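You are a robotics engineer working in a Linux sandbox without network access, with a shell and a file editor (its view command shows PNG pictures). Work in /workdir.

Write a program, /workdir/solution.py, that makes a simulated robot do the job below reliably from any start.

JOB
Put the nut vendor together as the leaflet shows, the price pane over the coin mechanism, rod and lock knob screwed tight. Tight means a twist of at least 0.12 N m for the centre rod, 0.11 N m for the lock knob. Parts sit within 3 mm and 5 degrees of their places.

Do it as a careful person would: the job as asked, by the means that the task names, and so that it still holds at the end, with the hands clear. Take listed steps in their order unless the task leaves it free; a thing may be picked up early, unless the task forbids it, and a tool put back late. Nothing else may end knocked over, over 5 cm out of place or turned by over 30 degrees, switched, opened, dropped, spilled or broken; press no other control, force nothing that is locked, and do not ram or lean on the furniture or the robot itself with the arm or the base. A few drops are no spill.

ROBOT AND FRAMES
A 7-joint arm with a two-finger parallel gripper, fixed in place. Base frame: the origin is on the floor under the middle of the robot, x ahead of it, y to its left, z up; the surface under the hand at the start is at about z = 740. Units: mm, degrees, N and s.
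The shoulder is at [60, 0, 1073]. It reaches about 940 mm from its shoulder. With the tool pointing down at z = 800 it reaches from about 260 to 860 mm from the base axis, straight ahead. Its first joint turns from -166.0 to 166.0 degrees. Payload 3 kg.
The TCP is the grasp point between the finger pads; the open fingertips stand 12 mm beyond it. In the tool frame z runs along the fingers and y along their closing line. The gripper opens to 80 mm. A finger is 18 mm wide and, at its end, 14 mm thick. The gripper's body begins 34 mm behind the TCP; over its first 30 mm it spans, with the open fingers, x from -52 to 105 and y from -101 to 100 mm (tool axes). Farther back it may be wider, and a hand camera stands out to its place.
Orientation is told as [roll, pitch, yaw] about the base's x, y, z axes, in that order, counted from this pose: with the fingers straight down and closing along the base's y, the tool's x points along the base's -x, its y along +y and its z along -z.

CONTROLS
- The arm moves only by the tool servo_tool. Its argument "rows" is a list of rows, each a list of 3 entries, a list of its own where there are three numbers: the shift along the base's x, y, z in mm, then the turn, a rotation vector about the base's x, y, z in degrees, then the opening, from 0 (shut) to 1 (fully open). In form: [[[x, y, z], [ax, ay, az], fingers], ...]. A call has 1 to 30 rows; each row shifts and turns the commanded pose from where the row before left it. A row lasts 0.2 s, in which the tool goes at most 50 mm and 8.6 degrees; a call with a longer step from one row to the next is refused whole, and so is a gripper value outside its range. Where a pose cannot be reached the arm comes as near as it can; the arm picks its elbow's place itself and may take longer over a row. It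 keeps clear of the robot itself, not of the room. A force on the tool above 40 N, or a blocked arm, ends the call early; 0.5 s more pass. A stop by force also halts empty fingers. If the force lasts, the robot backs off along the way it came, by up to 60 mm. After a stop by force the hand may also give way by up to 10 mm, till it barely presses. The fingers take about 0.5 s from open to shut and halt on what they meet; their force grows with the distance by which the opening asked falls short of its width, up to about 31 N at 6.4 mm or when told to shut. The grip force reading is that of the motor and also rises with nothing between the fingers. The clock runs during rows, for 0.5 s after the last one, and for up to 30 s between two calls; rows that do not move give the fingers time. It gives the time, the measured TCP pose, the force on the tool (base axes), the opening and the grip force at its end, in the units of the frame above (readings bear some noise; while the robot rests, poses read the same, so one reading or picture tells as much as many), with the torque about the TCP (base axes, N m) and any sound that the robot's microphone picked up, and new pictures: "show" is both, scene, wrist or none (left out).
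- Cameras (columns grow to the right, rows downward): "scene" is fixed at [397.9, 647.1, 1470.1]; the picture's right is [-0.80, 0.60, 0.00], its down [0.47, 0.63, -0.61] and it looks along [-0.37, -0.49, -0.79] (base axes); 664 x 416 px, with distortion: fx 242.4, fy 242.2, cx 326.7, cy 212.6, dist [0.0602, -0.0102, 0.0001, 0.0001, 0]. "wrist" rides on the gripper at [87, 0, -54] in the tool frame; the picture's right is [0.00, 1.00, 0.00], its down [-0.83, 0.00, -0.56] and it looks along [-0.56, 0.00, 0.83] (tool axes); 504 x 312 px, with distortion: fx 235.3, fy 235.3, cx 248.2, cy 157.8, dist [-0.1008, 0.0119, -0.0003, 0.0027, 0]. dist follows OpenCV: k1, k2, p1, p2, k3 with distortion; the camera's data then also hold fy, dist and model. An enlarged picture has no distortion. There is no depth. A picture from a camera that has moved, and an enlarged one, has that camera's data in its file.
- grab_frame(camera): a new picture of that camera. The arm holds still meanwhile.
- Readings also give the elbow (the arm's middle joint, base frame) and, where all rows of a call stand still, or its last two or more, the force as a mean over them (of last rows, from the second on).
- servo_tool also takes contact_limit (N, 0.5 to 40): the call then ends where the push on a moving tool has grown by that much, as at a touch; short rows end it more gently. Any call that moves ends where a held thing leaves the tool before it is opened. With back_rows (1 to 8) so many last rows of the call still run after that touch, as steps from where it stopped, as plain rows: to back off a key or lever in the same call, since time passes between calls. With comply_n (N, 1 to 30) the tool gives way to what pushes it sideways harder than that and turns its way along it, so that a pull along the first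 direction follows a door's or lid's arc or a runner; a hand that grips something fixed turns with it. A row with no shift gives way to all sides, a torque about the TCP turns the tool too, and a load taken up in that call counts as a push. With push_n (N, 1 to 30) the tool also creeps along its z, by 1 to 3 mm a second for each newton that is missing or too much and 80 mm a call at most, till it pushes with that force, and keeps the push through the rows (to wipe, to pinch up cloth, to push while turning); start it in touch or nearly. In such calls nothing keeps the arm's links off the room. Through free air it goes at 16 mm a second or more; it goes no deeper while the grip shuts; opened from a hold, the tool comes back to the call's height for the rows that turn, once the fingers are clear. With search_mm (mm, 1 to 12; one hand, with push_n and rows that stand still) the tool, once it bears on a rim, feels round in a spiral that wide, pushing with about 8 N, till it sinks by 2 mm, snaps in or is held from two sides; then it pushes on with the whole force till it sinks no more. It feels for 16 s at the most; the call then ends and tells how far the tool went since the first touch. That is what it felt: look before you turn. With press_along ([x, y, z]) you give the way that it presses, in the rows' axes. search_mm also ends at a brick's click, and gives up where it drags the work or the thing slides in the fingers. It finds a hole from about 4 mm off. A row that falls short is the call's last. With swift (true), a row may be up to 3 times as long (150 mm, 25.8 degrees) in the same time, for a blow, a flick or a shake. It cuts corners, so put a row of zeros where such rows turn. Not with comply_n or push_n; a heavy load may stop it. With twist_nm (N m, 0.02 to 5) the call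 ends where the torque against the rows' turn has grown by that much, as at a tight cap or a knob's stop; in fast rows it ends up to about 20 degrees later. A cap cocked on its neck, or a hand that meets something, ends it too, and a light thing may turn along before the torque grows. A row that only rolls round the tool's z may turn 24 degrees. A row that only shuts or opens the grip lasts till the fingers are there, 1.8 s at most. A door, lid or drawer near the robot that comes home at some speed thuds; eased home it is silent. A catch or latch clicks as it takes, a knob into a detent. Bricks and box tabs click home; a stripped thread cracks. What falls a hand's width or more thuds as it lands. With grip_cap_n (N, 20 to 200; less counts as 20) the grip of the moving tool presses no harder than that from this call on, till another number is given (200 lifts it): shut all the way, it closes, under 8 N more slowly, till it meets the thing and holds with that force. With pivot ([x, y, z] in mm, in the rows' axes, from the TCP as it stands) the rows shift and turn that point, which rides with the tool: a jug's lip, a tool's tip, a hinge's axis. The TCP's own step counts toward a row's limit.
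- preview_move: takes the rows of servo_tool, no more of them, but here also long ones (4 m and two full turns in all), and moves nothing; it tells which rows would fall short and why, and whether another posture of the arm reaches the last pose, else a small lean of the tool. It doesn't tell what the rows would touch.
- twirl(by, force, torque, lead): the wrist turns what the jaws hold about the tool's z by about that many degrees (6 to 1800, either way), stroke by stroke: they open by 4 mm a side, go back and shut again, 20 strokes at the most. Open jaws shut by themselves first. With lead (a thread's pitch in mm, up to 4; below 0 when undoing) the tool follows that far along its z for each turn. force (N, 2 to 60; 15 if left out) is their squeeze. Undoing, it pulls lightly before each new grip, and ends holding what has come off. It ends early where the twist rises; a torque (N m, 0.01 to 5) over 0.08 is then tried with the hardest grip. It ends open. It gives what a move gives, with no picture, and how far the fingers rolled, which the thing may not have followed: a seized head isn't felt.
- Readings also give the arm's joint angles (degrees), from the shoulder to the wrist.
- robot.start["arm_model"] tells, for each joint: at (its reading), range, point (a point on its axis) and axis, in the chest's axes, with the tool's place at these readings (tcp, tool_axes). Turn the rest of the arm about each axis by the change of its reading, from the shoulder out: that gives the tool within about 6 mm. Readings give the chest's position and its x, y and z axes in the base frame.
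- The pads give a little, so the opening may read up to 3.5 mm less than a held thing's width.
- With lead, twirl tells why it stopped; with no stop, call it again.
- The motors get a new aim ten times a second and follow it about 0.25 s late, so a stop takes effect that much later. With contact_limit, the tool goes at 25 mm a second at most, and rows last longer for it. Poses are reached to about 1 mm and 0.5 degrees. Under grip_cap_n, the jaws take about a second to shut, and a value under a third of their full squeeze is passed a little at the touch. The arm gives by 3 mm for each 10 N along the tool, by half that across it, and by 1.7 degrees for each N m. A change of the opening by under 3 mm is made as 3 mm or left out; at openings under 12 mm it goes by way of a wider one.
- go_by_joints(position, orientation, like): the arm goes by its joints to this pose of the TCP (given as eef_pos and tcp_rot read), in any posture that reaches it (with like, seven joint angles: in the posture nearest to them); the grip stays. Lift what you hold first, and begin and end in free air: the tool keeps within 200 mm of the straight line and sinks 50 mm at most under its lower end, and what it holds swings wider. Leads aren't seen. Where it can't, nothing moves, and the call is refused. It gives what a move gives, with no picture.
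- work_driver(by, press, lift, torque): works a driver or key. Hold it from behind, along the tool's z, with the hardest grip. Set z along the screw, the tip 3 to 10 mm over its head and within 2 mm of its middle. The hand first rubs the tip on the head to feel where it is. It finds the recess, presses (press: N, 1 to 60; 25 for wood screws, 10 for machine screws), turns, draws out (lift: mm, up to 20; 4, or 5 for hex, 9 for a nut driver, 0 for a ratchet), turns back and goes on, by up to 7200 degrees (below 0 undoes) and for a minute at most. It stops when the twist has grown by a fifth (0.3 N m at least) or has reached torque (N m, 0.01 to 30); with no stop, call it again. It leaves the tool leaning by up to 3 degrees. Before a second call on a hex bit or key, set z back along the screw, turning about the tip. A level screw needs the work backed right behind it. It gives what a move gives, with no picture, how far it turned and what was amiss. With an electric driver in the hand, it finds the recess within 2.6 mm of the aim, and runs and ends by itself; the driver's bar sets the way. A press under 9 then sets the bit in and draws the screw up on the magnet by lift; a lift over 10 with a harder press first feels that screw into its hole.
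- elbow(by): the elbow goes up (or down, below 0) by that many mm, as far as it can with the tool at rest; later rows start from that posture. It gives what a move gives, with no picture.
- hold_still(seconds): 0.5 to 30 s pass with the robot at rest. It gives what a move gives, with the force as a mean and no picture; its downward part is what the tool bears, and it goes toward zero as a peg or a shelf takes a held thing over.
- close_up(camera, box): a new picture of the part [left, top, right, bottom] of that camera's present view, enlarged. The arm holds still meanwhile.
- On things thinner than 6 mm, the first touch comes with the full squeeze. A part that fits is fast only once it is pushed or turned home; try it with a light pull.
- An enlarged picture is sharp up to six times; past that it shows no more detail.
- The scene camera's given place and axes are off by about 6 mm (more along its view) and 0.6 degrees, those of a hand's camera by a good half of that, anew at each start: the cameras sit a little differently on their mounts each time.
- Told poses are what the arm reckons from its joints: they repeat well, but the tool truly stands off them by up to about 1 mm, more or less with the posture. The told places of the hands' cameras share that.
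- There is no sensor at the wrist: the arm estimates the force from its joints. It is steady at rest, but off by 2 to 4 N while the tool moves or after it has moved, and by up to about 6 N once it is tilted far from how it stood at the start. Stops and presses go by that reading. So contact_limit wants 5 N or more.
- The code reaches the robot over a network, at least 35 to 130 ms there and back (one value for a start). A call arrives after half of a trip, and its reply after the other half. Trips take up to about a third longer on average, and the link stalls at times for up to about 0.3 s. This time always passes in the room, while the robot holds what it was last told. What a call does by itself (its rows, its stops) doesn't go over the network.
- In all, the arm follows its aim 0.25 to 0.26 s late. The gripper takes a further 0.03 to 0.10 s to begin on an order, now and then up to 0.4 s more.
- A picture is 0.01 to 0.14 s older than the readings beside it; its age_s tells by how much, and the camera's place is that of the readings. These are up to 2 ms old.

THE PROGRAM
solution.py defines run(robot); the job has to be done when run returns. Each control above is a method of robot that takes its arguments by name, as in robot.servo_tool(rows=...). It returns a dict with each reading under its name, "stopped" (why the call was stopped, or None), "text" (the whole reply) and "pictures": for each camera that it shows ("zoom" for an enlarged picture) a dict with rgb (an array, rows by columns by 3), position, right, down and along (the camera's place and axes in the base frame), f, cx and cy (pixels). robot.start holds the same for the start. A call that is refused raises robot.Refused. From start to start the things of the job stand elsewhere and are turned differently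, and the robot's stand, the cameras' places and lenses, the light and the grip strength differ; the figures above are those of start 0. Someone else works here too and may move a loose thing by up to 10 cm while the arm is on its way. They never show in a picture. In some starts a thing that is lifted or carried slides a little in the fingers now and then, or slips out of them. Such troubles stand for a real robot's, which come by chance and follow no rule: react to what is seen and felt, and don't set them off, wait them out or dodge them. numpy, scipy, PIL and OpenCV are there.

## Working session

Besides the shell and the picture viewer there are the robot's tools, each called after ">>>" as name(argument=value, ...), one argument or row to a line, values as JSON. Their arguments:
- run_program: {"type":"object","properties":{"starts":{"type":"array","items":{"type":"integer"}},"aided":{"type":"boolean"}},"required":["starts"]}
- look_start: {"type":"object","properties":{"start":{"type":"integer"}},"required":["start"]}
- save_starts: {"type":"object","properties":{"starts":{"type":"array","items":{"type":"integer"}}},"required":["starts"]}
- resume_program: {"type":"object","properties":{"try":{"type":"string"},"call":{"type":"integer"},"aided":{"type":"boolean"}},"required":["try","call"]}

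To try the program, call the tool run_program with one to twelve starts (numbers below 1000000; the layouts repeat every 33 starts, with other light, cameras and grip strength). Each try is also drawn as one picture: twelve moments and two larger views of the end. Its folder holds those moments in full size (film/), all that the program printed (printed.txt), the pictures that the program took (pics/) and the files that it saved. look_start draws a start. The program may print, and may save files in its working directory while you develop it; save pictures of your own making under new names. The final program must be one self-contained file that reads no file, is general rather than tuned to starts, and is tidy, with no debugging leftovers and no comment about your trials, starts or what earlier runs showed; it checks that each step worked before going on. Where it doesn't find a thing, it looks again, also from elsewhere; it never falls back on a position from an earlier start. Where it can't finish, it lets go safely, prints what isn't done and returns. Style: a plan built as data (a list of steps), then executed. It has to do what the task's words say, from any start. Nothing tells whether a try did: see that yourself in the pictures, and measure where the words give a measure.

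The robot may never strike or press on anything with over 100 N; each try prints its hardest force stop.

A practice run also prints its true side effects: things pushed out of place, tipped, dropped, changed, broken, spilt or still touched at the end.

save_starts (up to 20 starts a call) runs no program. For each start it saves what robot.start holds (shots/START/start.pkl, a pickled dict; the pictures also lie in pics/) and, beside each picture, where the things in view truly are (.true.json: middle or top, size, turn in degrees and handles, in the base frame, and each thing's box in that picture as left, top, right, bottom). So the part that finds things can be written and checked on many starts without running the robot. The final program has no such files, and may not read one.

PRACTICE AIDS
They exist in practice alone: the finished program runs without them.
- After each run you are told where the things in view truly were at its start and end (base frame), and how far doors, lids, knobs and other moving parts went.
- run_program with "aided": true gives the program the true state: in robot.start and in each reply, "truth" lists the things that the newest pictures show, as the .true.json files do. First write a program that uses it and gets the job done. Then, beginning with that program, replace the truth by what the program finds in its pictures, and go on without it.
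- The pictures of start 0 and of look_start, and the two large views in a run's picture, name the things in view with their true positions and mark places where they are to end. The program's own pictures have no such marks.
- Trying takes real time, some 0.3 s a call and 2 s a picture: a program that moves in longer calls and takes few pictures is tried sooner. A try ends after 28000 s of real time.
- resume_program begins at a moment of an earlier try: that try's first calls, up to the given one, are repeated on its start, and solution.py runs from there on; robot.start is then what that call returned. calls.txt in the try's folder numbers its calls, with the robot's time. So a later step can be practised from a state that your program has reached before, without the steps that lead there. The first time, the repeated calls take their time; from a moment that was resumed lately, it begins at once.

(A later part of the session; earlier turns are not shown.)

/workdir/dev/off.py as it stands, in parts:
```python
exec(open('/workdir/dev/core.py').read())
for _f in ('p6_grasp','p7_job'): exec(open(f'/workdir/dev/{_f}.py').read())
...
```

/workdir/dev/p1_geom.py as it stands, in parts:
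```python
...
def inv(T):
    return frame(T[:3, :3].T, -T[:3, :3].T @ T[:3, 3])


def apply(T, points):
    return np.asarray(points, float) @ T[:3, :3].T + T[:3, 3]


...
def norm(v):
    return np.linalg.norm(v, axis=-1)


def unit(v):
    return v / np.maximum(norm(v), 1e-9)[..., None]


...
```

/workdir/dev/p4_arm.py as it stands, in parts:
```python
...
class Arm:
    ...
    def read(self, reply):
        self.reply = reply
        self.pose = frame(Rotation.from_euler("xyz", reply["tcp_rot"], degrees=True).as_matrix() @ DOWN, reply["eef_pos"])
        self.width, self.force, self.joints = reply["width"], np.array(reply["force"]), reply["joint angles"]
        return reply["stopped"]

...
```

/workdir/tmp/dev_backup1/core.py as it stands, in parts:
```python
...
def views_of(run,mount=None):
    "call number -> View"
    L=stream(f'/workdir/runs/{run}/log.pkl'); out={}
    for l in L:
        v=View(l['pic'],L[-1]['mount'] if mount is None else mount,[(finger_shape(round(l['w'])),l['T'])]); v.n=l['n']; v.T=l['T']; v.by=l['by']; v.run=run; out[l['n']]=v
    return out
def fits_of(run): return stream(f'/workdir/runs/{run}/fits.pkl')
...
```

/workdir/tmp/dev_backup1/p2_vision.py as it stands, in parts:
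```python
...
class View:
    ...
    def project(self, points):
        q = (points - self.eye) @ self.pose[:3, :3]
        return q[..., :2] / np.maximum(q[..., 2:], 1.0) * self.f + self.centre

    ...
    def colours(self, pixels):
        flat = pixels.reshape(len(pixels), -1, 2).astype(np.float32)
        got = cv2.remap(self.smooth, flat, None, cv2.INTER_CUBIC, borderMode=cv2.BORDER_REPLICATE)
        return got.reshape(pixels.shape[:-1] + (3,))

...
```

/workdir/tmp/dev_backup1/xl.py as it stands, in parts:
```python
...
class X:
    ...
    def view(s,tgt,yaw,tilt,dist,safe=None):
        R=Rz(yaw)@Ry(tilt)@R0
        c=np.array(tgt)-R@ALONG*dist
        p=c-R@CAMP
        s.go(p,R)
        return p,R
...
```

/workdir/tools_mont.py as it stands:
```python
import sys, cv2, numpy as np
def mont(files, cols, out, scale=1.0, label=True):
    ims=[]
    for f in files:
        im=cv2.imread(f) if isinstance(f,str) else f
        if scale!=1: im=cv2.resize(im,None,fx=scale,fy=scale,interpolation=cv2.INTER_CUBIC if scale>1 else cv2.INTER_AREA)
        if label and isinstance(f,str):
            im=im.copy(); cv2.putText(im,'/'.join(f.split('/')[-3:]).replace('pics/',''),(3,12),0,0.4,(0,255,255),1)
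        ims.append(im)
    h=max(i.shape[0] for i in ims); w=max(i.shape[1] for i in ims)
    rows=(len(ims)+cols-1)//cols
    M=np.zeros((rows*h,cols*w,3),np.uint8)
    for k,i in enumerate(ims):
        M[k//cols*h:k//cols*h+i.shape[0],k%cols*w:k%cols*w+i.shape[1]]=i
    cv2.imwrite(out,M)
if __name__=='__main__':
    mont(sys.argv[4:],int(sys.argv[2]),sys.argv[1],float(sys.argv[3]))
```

View /workdir/tmp/m.png

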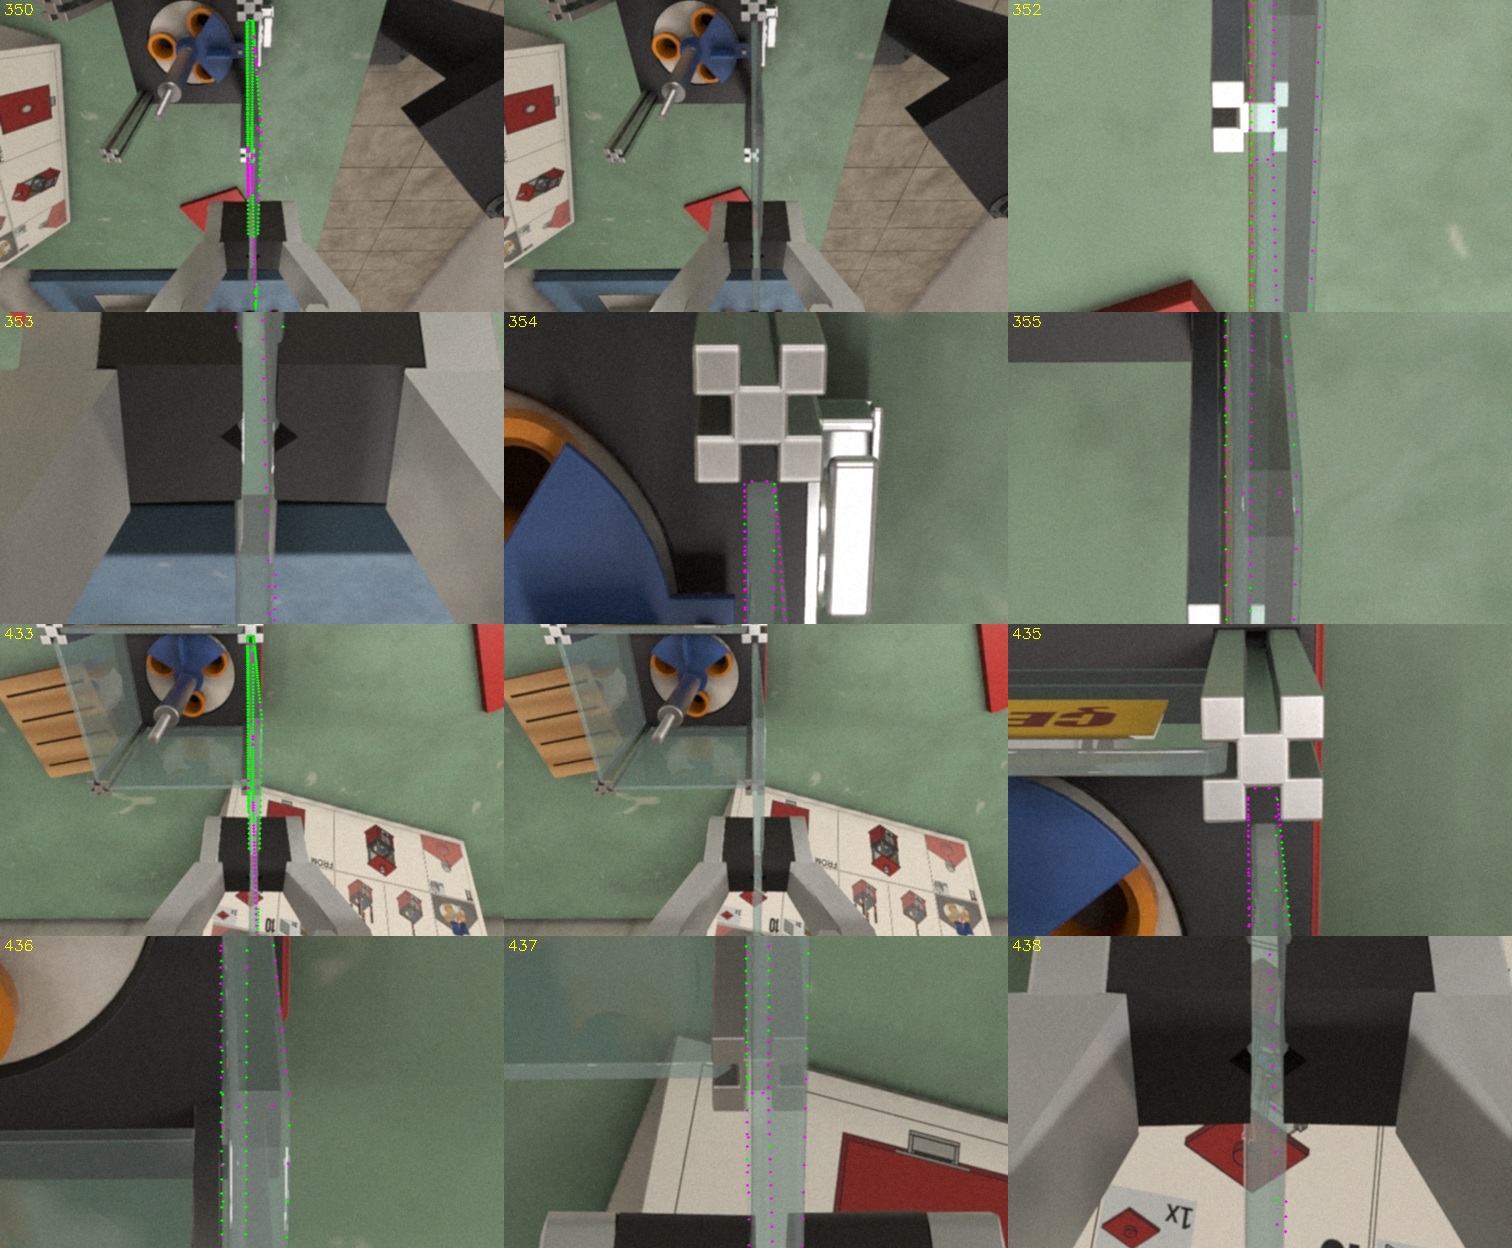

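```bash
cd /workdir && tail -22 runs/028_start3/arm.txt | cut -c1-260; grep -v " sits " runs/028_start3/log.txt | tail -22 | cut -c1-150;  grep " sits " runs/028_start3/log.txt | cut -c1-150; for d in runs/010_* runs/024* runs/026*; do echo $d $(stat -c %y $d/log.pkl | cut -c12-19) $(stat -c %w $d/log.pkl | cut -c12-19) $(stat -c %y $d/film.png | cut -c12-19); done; nproc; free -g
```

```text
685 1141.8 draw_chart/travel servo_tool 9 at[457.5, 48.5, 1169.8] rot[0.5, 20.4, 7.3] q[45, -18, -33, 118, -7, 98, 8] F[-0.9, -0.2, 0.0] M[0.12, -0.16, -0.06] w36.6 joints allow a turn about the tool's z of: [110.0, -280.0]
687 1144.5 draw_chart/travel servo_tool 9 at[395.7, -217.6, 1169.2] rot[0.4, 20.3, -32.7] q[27, -26, -50, 118, -14, 100, 16] F[0.5, -0.2, 0.0] M[-0.03, -0.09, -0.11] w36.6 joints allow a turn about the tool's z of: [110.0, -280.0]
689 1147.0 draw_chart/travel servo_tool 9 at[176.7, -382.0, 1169.5] rot[0.5, 20.3, -72.7] q[2, -37, -58, 117, -22, 103, 26] F[0.4, -1.1, -1.4] M[0.18, -0.07, -0.01] w36.6 joints allow a turn about the tool's z of: [110.0, -280.0]
691 1153.7 draw_chart/travel servo_tool 29 at[705.3, 79.4, 1129.7] rot[0.2, 14.3, 7.3] q[149, -46, -113, 65, -36, 106, 18] F[-1.2, -2.0, -0.1] M[0.29, -0.08, 0.03] w36.6 joints allow a turn about the tool's z of: [110.0, -230.0]
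693 1157.6 overlook/travel servo_tool 14 at[539.9, 307.0, 1076.9] rot[0.2, 22.2, 33.1] q[157, -42, -104, 89, -32, 102, 23] F[0.8, -0.9, 0.6] M[0.02, -0.06, -0.07] w36.6 joints allow a turn about the tool's z of: [100.0, -250.0]
695 1162.1 overlook/travel servo_tool 7 at[565.3, 348.5, 1086.4] rot[0.3, 14.5, 35.0] q[163, -44, -105, 84, -36, 98, 23] F[-2.2, -2.1, -0.9] M[0.27, -0.29, -0.04] w36.6 joints allow a turn about the tool's z of: [90.0, -240.0]
697 1167.2 recover/move servo_tool 10 at[565.0, 348.3, 1130.4] rot[0.4, 14.5, 35.0] q[164, -46, -100, 77, -39, 105, 24] F[-2.1, -1.3, -1.5] M[0.18, -0.16, 0.11] w36.6 joints allow a turn about the tool's z of: [90.0, -240.0]
698 1170.4 carry/travel servo_tool 13 at[532.3, 332.3, 1007.8] rot[-0.6, 0.3, 0.2] q[144, -38, -98, 114, -42, 67, 63] F[-0.9, -2.1, 0.0] M[0.24, -0.16, 0.03] w36.6 joints allow a turn about the tool's z of: [70.0, -280.0]
701 1173.9 overlook/travel servo_tool 12 at[524.3, 327.5, 1077.8] rot[0.3, 22.4, 35.7] q[158, -46, -99, 88, -36, 104, 26] F[0.1, -1.3, -1.3] M[0.1, -0.11, -0.05] w36.6 joints allow a turn about the tool's z of: [100.0, -250.0]
703 1175.8 overlook/travel servo_tool 15 at[524.9, 335.4, 1076.8] rot[0.1, 25.0, 60.0] q[164, -54, -94, 85, -50, 114, 8] F[0.5, 0.8, 0.0] M[0.13, -0.02, -0.02] w36.6 out of reach, approached as far as the arm can: row 5 (row 5: joint 1 at its end (1 is at the 
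704 1177.0 g/unwind servo_tool 8 at[526.1, 332.8, 1088.8] rot[0.4, 24.5, 59.5] q[164, -52, -95, 84, -48, 114, 7] F[0.2, 0.9, -0.6] M[0.13, 0.05, -0.1] w36.6 out of reach, approached as far as the arm can: row 3 (row 3: joint 1 at its end (1 is at the shoulder)
706 1178.0 overlook/travel servo_tool 11 at[525.7, 332.9, 1088.6] rot[0.4, 24.6, 62.4] q[163, -53, -93, 85, -51, 115, 6] F[-1.0, 0.9, -1.8] M[0.05, -0.1, -0.03] w36.6 out of reach, approached as far as the arm can: row 2 (row 2: joint 1 at its end (1 is at the
707 1179.2 recover/move servo_tool 10 at[526.5, 331.6, 1098.0] rot[0.4, 24.5, 62.5] q[164, -53, -93, 84, -50, 116, 5] F[-1.1, 0.7, -2.6] M[-0.09, 0.0, 0.03] w36.6 out of reach, approached as far as the arm can: row 3 (row 3: joint 1 at its end (1 is at the sho
708 1183.1 carry/travel servo_tool 16 at[532.6, 331.8, 1007.8] rot[-0.5, -0.6, -1.7] q[142, -48, -93, 113, -52, 73, 70] F[-1.2, -0.1, -0.3] M[0.16, -0.24, 0.04] w36.6 joints allow a turn about the tool's z of: [70.0, -290.0]
711 1186.6 overlook/travel servo_tool 12 at[524.9, 326.6, 1077.3] rot[0.0, 22.3, 35.0] q[158, -53, -93, 88, -42, 108, 30] F[-1.2, 0.7, -0.1] M[0.03, -0.31, 0.0] w36.6 joints allow a turn about the tool's z of: [100.0, -250.0]
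713 1188.4 overlook/travel servo_tool 15 at[526.3, 335.6, 1077.6] rot[-0.1, 24.5, 58.2] q[164, -55, -93, 85, -51, 115, 10] F[-1.4, -1.8, -1.6] M[0.24, -0.03, -0.09] w36.6 out of reach, approached as far as the arm can: row 5 (row 5: joint 1 at its end (1 is at
714 1189.6 g/unwind servo_tool 8 at[526.5, 334.4, 1088.9] rot[-0.1, 24.5, 58.2] q[164, -51, -95, 84, -48, 114, 8] F[-0.2, -0.5, -1.1] M[0.15, -0.09, -0.03] w36.6 out of reach, approached as far as the arm can: row 3 (row 3: joint 1 at its end (1 is at the shou
716 1190.7 overlook/travel servo_tool 12 at[528.2, 333.2, 1089.8] rot[-0.2, 24.5, 59.5] q[164, -53, -94, 84, -50, 115, 8] F[-0.6, -0.6, 0.2] M[0.18, -0.01, 0.11] w36.6 out of reach, approached as far as the arm can: row 2 (row 2: joint 1 at its end (1 is at th
717 1191.9 recover/move servo_tool 10 at[529.2, 331.9, 1099.2] rot[-0.2, 24.5, 59.5] q[164, -53, -93, 83, -50, 116, 7] F[-0.8, 0.1, -1.9] M[0.01, 0.03, -0.01] w36.6 out of reach, approached as far as the arm can: row 3 (row 3: joint 1 at its end (1 is at the s
718 1192.9 run/travel servo_tool 11 at[530.6, 330.3, 1107.7] rot[0.1, 24.1, 59.1] q[164, -52, -93, 82, -49, 117, 7] F[-2.0, 0.2, -2.5] M[0.1, -0.23, 0.09] w36.6 out of reach, approached as far as the arm can: row 2 (row 2: joint 1 at its end (1 is at the shoul
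719 1194.1 g/unwind servo_tool 7 at[531.4, 329.3, 1111.8] rot[0.1, 24.1, 59.1] q[164, -52, -93, 81, -49, 117, 7] F[-2.0, -0.8, -2.2] M[0.24, -0.16, -0.05] w36.6 out of reach, approached as far as the arm can: row 3 (row 3: joint 1 at its end (1 is at the shoul
721 1195.0 run/travel servo_tool 10 at[531.8, 327.9, 1116.0] rot[0.1, 24.1, 59.1] q[164, -52, -93, 81, -49, 118, 7] F[-0.9, -0.6, -1.7] M[0.18, -0.09, -0.03] w36.6 out of reach, approached as far as the arm can: row 1 (row 1: joint 1 at its end (1 is at the sh
    649 inspect DECK 0.19/605 at [359.6 293.3 817.3] -110.5 d [ 19.61 -18.72  -0.  ] [  -0.     0.  -150.5]
    662 inspect DECK 0.12/707 at [1035.7   62.9  817.3] 79.6 d [-20.28 -25.14  -0.01] [ 0.  -0.  39.6]
    664 inspect DECK 0.14/773 at [982.6 -46.1 817.3] -18.3 d [18.61  9.88 -0.01] [ -0.    0.  -98.3]
    666 inspect DECK 0.16/765 at [1143.6   27.7  817.3] -21.4 d [23.62 -4.31  0.  ] [  0.    0.  -71.4]
    668 inspect DECK 0.13/710 at [1040.1   12.1  817.3] 171.6 d [16.11  4.14  0.01] [ -0.   -0.  161.6]
    670 inspect DECK 0.16/705 at [1144.1  137.9  817.3] 91.4 d [24.14 -6.14 -0.  ] [-0.   0.  61.4]
TROUBLE the deck cannot be found
    673 inhand LID 0.29/284 at [531.6 332.8 984.7] 46.6 d [-0.7   0.59 -0.22] [0.8 0.1 0.8]
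    674 recheck DECK 0.00/0 at [532.2 332.8 817.3] -44.8 d [0. 0. 0.] [0. 0. 0.]
    694 inspect DECK 0.19/603 at [526.7 288.2 817.3] -78.7 d [-21.28 -23.83   0.01] [  0.   -0.  -88.7]
    696 inspect DECK 0.18/677 at [579.8 352.  817.3] -76.8 d [-24.24 -24.02   0.02] [   0.    -0.  -146.8]
TROUBLE the deck cannot be found
    699 inhand LID 0.30/287 at [531.4 332.7 984.2] 47.2 d [-0.41  0.14 -0.12] [-0.   0.5  1.1]
    700 recheck DECK 0.00/0 at [532.2 332.8 817.3] -44.8 d [0. 0. 0.] [0. 0. 0.]
  #705 unwind ok
TROUBLE the arm cannot get to its goal
    709 inhand LID 0.33/286 at [532.6 331.5 984.2] 44.2 d [ 0.53 -0.79 -0.01] [-0.9  0.3 -1. ]
    710 recheck DECK 0.00/0 at [532.2 332.8 817.3] -44.8 d [0. 0. 0.] [0. 0. 0.]
  #715 unwind ok
TROUBLE the arm cannot get to its goal
  #720 unwind ok
TROUBLE the arm cannot get to its goal
    369 sits PANE 0.82/234 at [495.2 292.8 844.4] 134.8 d [ 1.63 -1.53  0.25] [-0.7 -1.  -0.3]
    369 sits PANE 0.77/258 at [494.3 293.7 846.9] 134.8 d [ 0.71 -0.6  -0.32] [ 0.1 -0.1 -0.3]
    369 sits PANE 0.74/262 at [493.7 294.4 850.4] 134.9 d [0.05 0.08 0.18] [ 0.5  0.2 -0.2]
    369 sits PANE 0.70/266 at [493.5 294.6 853.7] 134.9 d [-0.1   0.27 -0.51] [ 1.   0.8 -0.2]
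  #369 sits True
    397 sits PANE 0.73/243 at [569.7 371.8 845.3] 135.3 d [-0.84  0.19  1.11] [0.5 0.7 0.2]
    397 sits PANE 0.79/217 at [570.3 371.  846.1] 135.3 d [-0.25 -0.56 -1.12] [0.2 0.5 0.2]
    397 sits PANE 0.71/227 at [570.7 371.3 849.9] 135.5 d [ 0.1  -0.31 -0.34] [-0.1 -0.1  0.4]
    397 sits PANE 0.69/234 at [571.1 371.  853.7] 135.6 d [ 0.5  -0.55 -0.51] [-0.  -0.1  0.5]
  #397 sits True
    422 sits PANE 0.86/254 at [570.6 293.7 844.1] 45.4 d [-0.46 -0.81  0.15] [-0.2  0.   0.3]
    422 sits PANE 0.84/256 at [570.6 293.7 846.6] 45.4 d [-0.51 -0.87 -0.35] [ 0.2 -0.2  0.3]
    422 sits PANE 0.84/262 at [571.1 294.2 850. ] 45.4 d [ 0.03 -0.31 -0.  ] [-0.  -0.   0.3]
    422 sits PANE 0.84/264 at [569.7 292.8 851.5] 45.4 d [-1.36 -1.73 -2.52] [-1.1  1.1  0.3]
  #422 sits True
    597 sits PANE 0.82/204 at [493.5 372.3 845.2] 45.1 d [-0.06  1.12  0.95] [ 0.4 -0.1  0. ]
    597 sits PANE 0.80/205 at [492.  370.8 846.4] 45.1 d [-1.56 -0.41 -0.8 ] [-0.1  0.4  0.1]
    597 sits PANE 0.80/213 at [492.7 371.4 849.9] 45.1 d [-0.91  0.19 -0.3 ] [-0.1  0.5  0.1]
    597 sits PANE 0.77/199 at [492.8 371.6 853.5] 45.2 d [-0.8   0.42 -0.75] [0.1 0.4 0.2]
  #597 sits True
    616 sits LID 0.87/389 at [532.  332.4 931.1] 45.4 d [-0.12 -0.26 -3.04] [0.2 0.3 0.2]
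    616 sits LID 0.43/383 at [531.4 331.9 936.7] 45.3 d [-0.71 -0.75 -0.41] [ 0.6 -0.4  0.2]
    616 sits LID 0.32/382 at [532.  332.8 940.2] 45.3 d [-0.11  0.09  0.09] [ 0.4 -0.1  0.1]
    616 sits LID 0.31/385 at [531.3 332.3 943.8] 45.3 d [-0.82 -0.38 -0.37] [-0.1  0.5  0.1]
    618 sits LID 0.99/339 at [531.5 332.4 931.1] 45.4 d [-0.63 -0.27 -3.03] [-0.3  0.2  0.2]
    618 sits LID 0.99/339 at [531.5 332.4 931.2] 45.3 d [-0.61 -0.27 -5.94] [-0.3  0.2  0.2]
    618 sits LID 0.99/339 at [531.5 332.4 931.3] 45.3 d [-0.62 -0.28 -8.84] [-0.3  0.1  0.2]
    618 sits LID 0.99/339 at [531.5 332.4 931.4] 45.3 d [ -0.62  -0.28 -12.73] [-0.4  0.1  0.2]
  #618 sits False
runs/010_start10 17:50:01 17:49:56 00:00:00
runs/010_start12 17:49:44 17:49:38 00:00:00
runs/010_start15 17:50:03 17:49:58 00:00:00
runs/010_start17 17:49:44 17:49:38 00:00:00
runs/010_start2 17:50:02 17:49:58 00:00:00
runs/010_start3 17:49:39 17:49:33 00:00:00
runs/010_start6 17:49:43 17:49:39 00:00:00
runs/010_start9 17:50:03 17:49:57 00:00:00
runs/024_start12 21:23:16 21:21:43 00:00:00
runs/024_start9 21:24:20 21:21:43 00:00:00
runs/026_start12 21:33:32 21:29:36 00:00:00
runs/026_start4 21:34:27 21:29:36 00:00:00
2
               total        used        free      shared  buff/cache   available
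Mem:               3           0           3           0           0           3
Swap:              0           0           0
```

```bash
cd /workdir && awk '$1>=622 && $1<=676' runs/028_start3/arm.txt | sed 's/joints allow.*//' | cut -c1-200 | awk '{print $1,$2,$3,$6,$7,$8,$(NF-6),$(NF-5),$(NF-4),$NF}' | head -50; cat > tmp/a.py <<'E'
exec(open('/workdir/dev/core.py').read())
V=views_of('028_start3'); ks=[n for n,v in V.items() if v.by=='draw_chart' or n in (628,631,673,699)]
print(ks)
ims=[np.ascontiguousarray(V[n].rgb[:312,:,::-1]) for n in ks[:9]]
for im,n in zip(ims,ks): cv2.putText(im,str(n),(3,14),0,0.5,(0,255,255),1)
cv2.imwrite('/workdir/tmp/m.png',np.vstack([np.hstack(ims[i:i+3]) for i in (0,3,6)]))
E
python3 tmp/a.py
```

```text
623 1023.2 g/take at[531.8, 332.0, 954.4] F[-2.2, -0.7, 3.3] w53.7
624 1024.7 take/fingers at[531.7, 332.0, 954.5] F[-2.3, -0.7, 2.0] w39.7
626 1026.8 shift/move at[531.5, 332.2, 979.5] F[-0.7, -0.6, -2.5] w39.7
627 1028.6 carry/travel at[532.1, 332.1, 1008.1] F[-1.7, -0.1, -2.1] w39.7
630 1032.2 overlook/travel at[524.6, 326.9, 1077.4] F[-1.7, -0.1, -2.1] w39.7
632 1035.0 overlook/travel at[383.8, 216.6, 1069.8] F[0.3, -0.3, -0.1] w39.7
634 1040.3 overlook/travel at[526.3, 355.4, 1069.8] F[-2.0, 0.1, -1.7] w39.7
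636 1042.8 overlook/travel at[376.4, 206.4, 1069.7] F[-1.3, 1.3, -1.8] w39.7
638 1046.5 overlook/travel at[355.7, 290.3, 1070.1] F[-1.9, -1.0, -1.8] w39.7
640 1053.3 overlook/travel at[554.9, 322.3, 1070.5] F[-2.2, -1.0, -0.5] w39.7
642 1055.5 overlook/travel at[390.2, 217.5, 1069.6] F[0.8, -2.0, -2.5] w39.7
644 1059.3 overlook/travel at[307.6, 238.3, 1069.4] F[1.1, -1.7, -1.6] w39.7
646 1063.2 overlook/travel at[403.4, 128.7, 1070.0] F[-1.5, -0.6, -1.9] w39.7
648 1067.4 overlook/travel at[363.4, 306.7, 1069.4] F[-0.7, -1.3, -0.6] w39.7
650 1074.3 draw_chart/travel at[81.3, 399.0, 1169.8] F[-0.7, -0.1, -1.1] w39.4
652 1076.9 draw_chart/travel at[333.8, 291.3, 1170.3] F[-0.6, 0.1, -1.4] w39.4
654 1079.5 draw_chart/travel at[457.3, 47.8, 1170.3] F[-1.2, 1.0, -0.5] w39.2
656 1082.0 draw_chart/travel at[396.6, -218.7, 1169.6] F[0.0, -2.7, 0.3] w38.8
658 1084.5 draw_chart/travel at[177.2, -383.6, 1170.2] F[1.4, -2.2, -1.2] w36.6
660 1091.7 overlook/travel at[829.2, 67.6, 1163.3] F[-1.5, -0.2, -1.4] w36.6
661 1092.9 overlook/travel at[839.9, 68.4, 1119.9] F[-1.3, -1.2, -0.3] w36.6
663 1097.3 overlook/travel at[747.2, -42.8, 1119.8] F[-1.3, -1.3, -1.1] w36.6
665 1101.6 overlook/travel at[849.4, 23.5, 1120.7] F[-2.7, -0.9, -0.4] w36.6
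667 1105.5 overlook/travel at[807.0, 5.6, 1120.4] F[-1.1, -0.2, -1.8] w36.6
669 1110.1 overlook/travel at[841.6, 106.1, 1120.1] F[-1.5, -3.0, -0.5] w36.6
671 1115.2 recover/move at[825.9, 103.9, 1165.2] F[-1.3, 0.8, -2.4] w36.6
672 1119.4 carry/travel at[532.0, 332.3, 1008.2] F[0.1, -1.4, -1.9] w36.6
675 1123.0 overlook/travel at[524.3, 327.1, 1077.5] F[-1.4, -0.5, -2.3] w36.6
[628, 631, 651, 653, 655, 657, 659, 673, 682, 684, 686, 688, 690, 692, 699]
```

View /workdir/tmp/m.png

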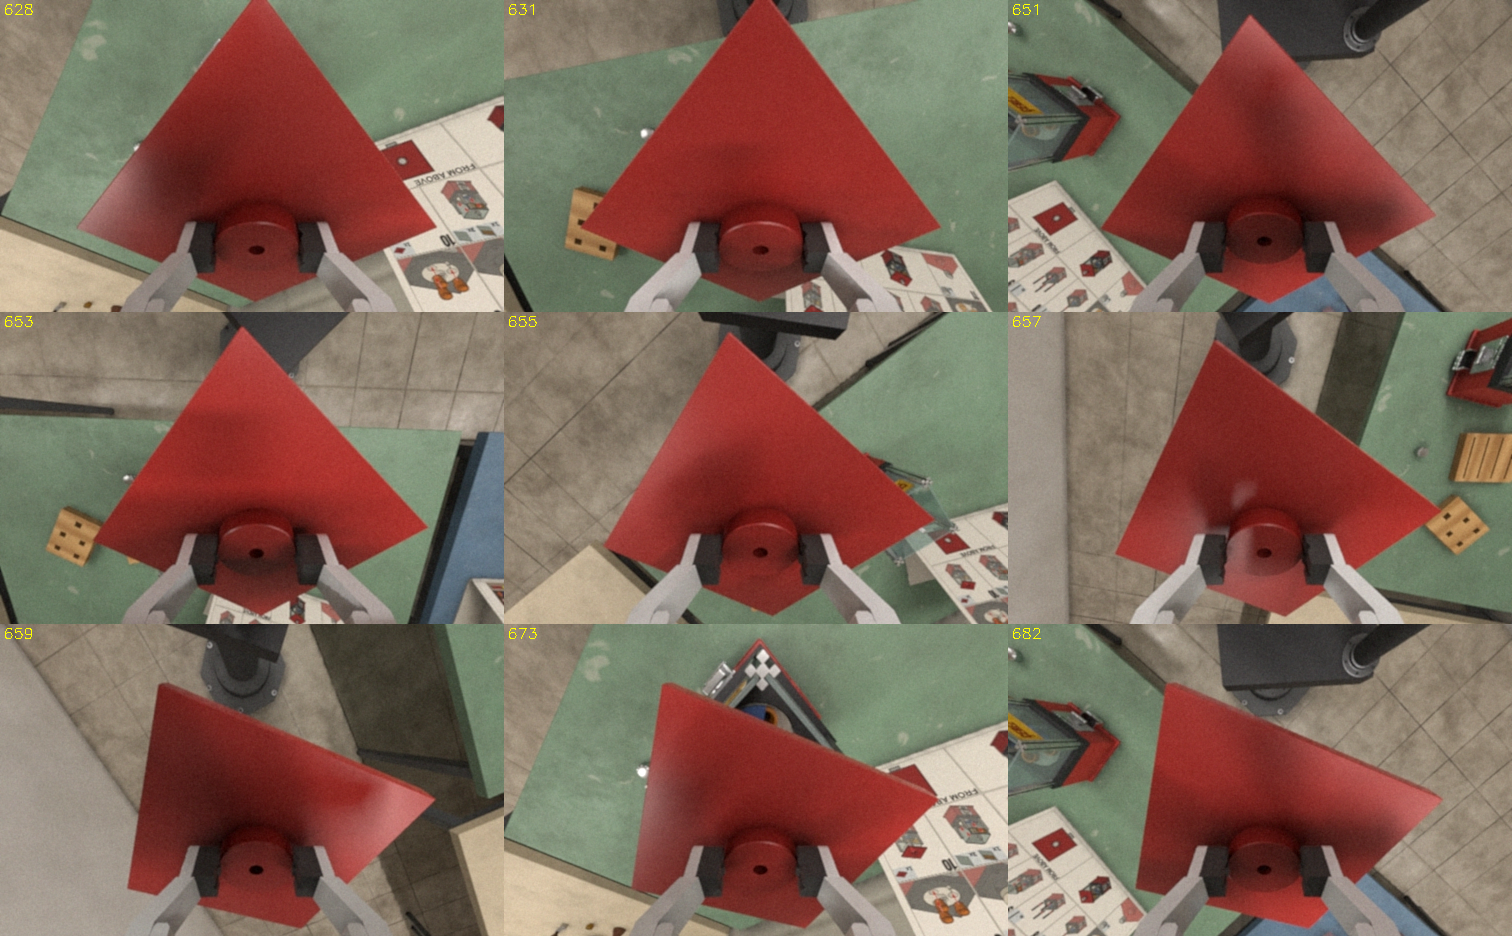

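```bash
cd /workdir; cat > tmp/a.py <<'E'
exec(open('/workdir/dev/core.py').read())
def strip_end(view, point, across, reach=12.0):
    along = unit(np.cross(across, point - view.eye))
    steps = np.arange(-reach, reach, 0.1)
    lanes = np.array([-0.9, -0.3, 0.3, 0.9]) + np.array([[0], [-3.6], [3.6]])
    grid = point + steps[:, None, None, None] * along + lanes[..., None] * across
    profile = cv2.blur(view.colours(view.project(grid)).mean(2), (1, 4))
    slope = norm(profile[4:] - profile[:-4])
    strength = slope[:, 0] - slope[:, 1:].min(1)
    steps=steps[2:-2]
    k=np.argmax(strength * (0.6 + np.exp(-(steps / 1.5) ** 2)))
    return steps[k], strength[k], steps, strength
V=views_of('028_start3'); F=[f for f in fits_of('028_start3') if f['tag']=='inhand' and f['name']=='PANE']
import matplotlib; matplotlib.use('Agg'); import matplotlib.pyplot as plt
fig,ax=plt.subplots(4,2,figsize=(14,9)); i=0
for f in F:
    n=f['n'][0]
    if n+2 in V and V[n+2].by=='_mouth2':
        out=[]
        for k,c in enumerate(((51,0,0),(51,0,93),(-51,0,0),(-51,0,93))):
            p=apply(f['pose'],c); q=apply(inv(f['tool']),p)
            if q[0]>0:
                s,st,steps,strength=strip_end(V[n+2+k],p,f['pose'][:3,1],6); out.append((c[2],round(s,1),round(float(st),1)))
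                if i<4: ax[i,k%2].plot(steps,strength)
        i+=1
        print(n,out,(inv(f['tool'])@f['pose'])[:3,3].round(1))
plt.savefig('/workdir/tmp/m.png',dpi=70)
E
python3 tmp/a.py
```

```text
Traceback (most recent call last):
  File "/workdir/tmp/a.py", line 14, in <module>
    import matplotlib; matplotlib.use('Agg'); import matplotlib.pyplot as plt
    ^^^^^^^^^^^^^^^^^
ModuleNotFoundError: No module named 'matplotlib'
```

```bash
cd /workdir && python3 - <<'E'
s=open('tmp/a.py').read()
s=s.replace("import matplotlib; matplotlib.use('Agg'); import matplotlib.pyplot as plt\nfig,ax=plt.subplots(4,2,figsize=(14,9)); i=0","i=0").replace("                if i<4: ax[i,k%2].plot(steps,strength)\n","                far=abs(steps-s)>0.8; out.append(round(float(strength[far].max()),1))\n").replace("plt.savefig('/workdir/tmp/m.png',dpi=70)","")
open('tmp/a.py','w').write(s)
E
python3 tmp/a.py | sed 's/np.float64//g'
```

```text
350 [(0, (3.5), 141.1), 5.3, (93, (1.0), 19.3), 34.9] [ 0.4 -0.5 89.6]
382 [(0, (3.9), 135.5), 34.1, (93, (-3.7), 62.8), 49.0] [-0.2 -0.4 89. ]
408 [(0, (3.6), 111.3), 11.0, (93, (0.6), 34.3), 10.8] [-0.4 -0.5 89.4]
433 [(0, (-0.2), 144.7), 146.3, (93, (-0.6), 33.3), 8.3] [-9.5 -0.5 89. ]
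445 [(0, (-0.3), 134.4), 143.3, (93, (-0.8), 35.8), 9.0] [-8.4 -0.  89.2]
461 [(0, (-0.2), 131.2), 135.3, (93, (-1.5), 29.1), 8.3] [-7.5 -0.6 89.3]
477 [(0, (-0.8), 137.9), 4.7, (93, (-1.7), 32.0), 6.9] [-7.2 -0.5 89.4]
490 [(0, (-0.2), 120.9), 120.1, (93, (-2.1), 29.3), 8.1] [-6.1 -0.4 89.5]
503 [(0, (-0.1), 111.6), 116.3, (93, (-2.6), 28.6), 5.7] [-4.8 -0.6 89.7]
517 [(0, (-0.2), 1.4), 2.2, (93, (-2.5), 31.7), 5.8] [-11.5  -0.5  89.6]
534 [(0, (2.1), 64.3), 3.9, (93, (-0.1), 32.2), 7.3] [-17.8  -0.4  88.9]
551 [(0, (0.5), 107.7), 75.0, (93, (-0.7), 10.7), 10.5] [-18.8  -0.   88.6]
578 [(0, (-0.1), 72.3), 112.4, (93, (1.4), 28.3), 31.9] [11.6 -0.2 88.7]
```

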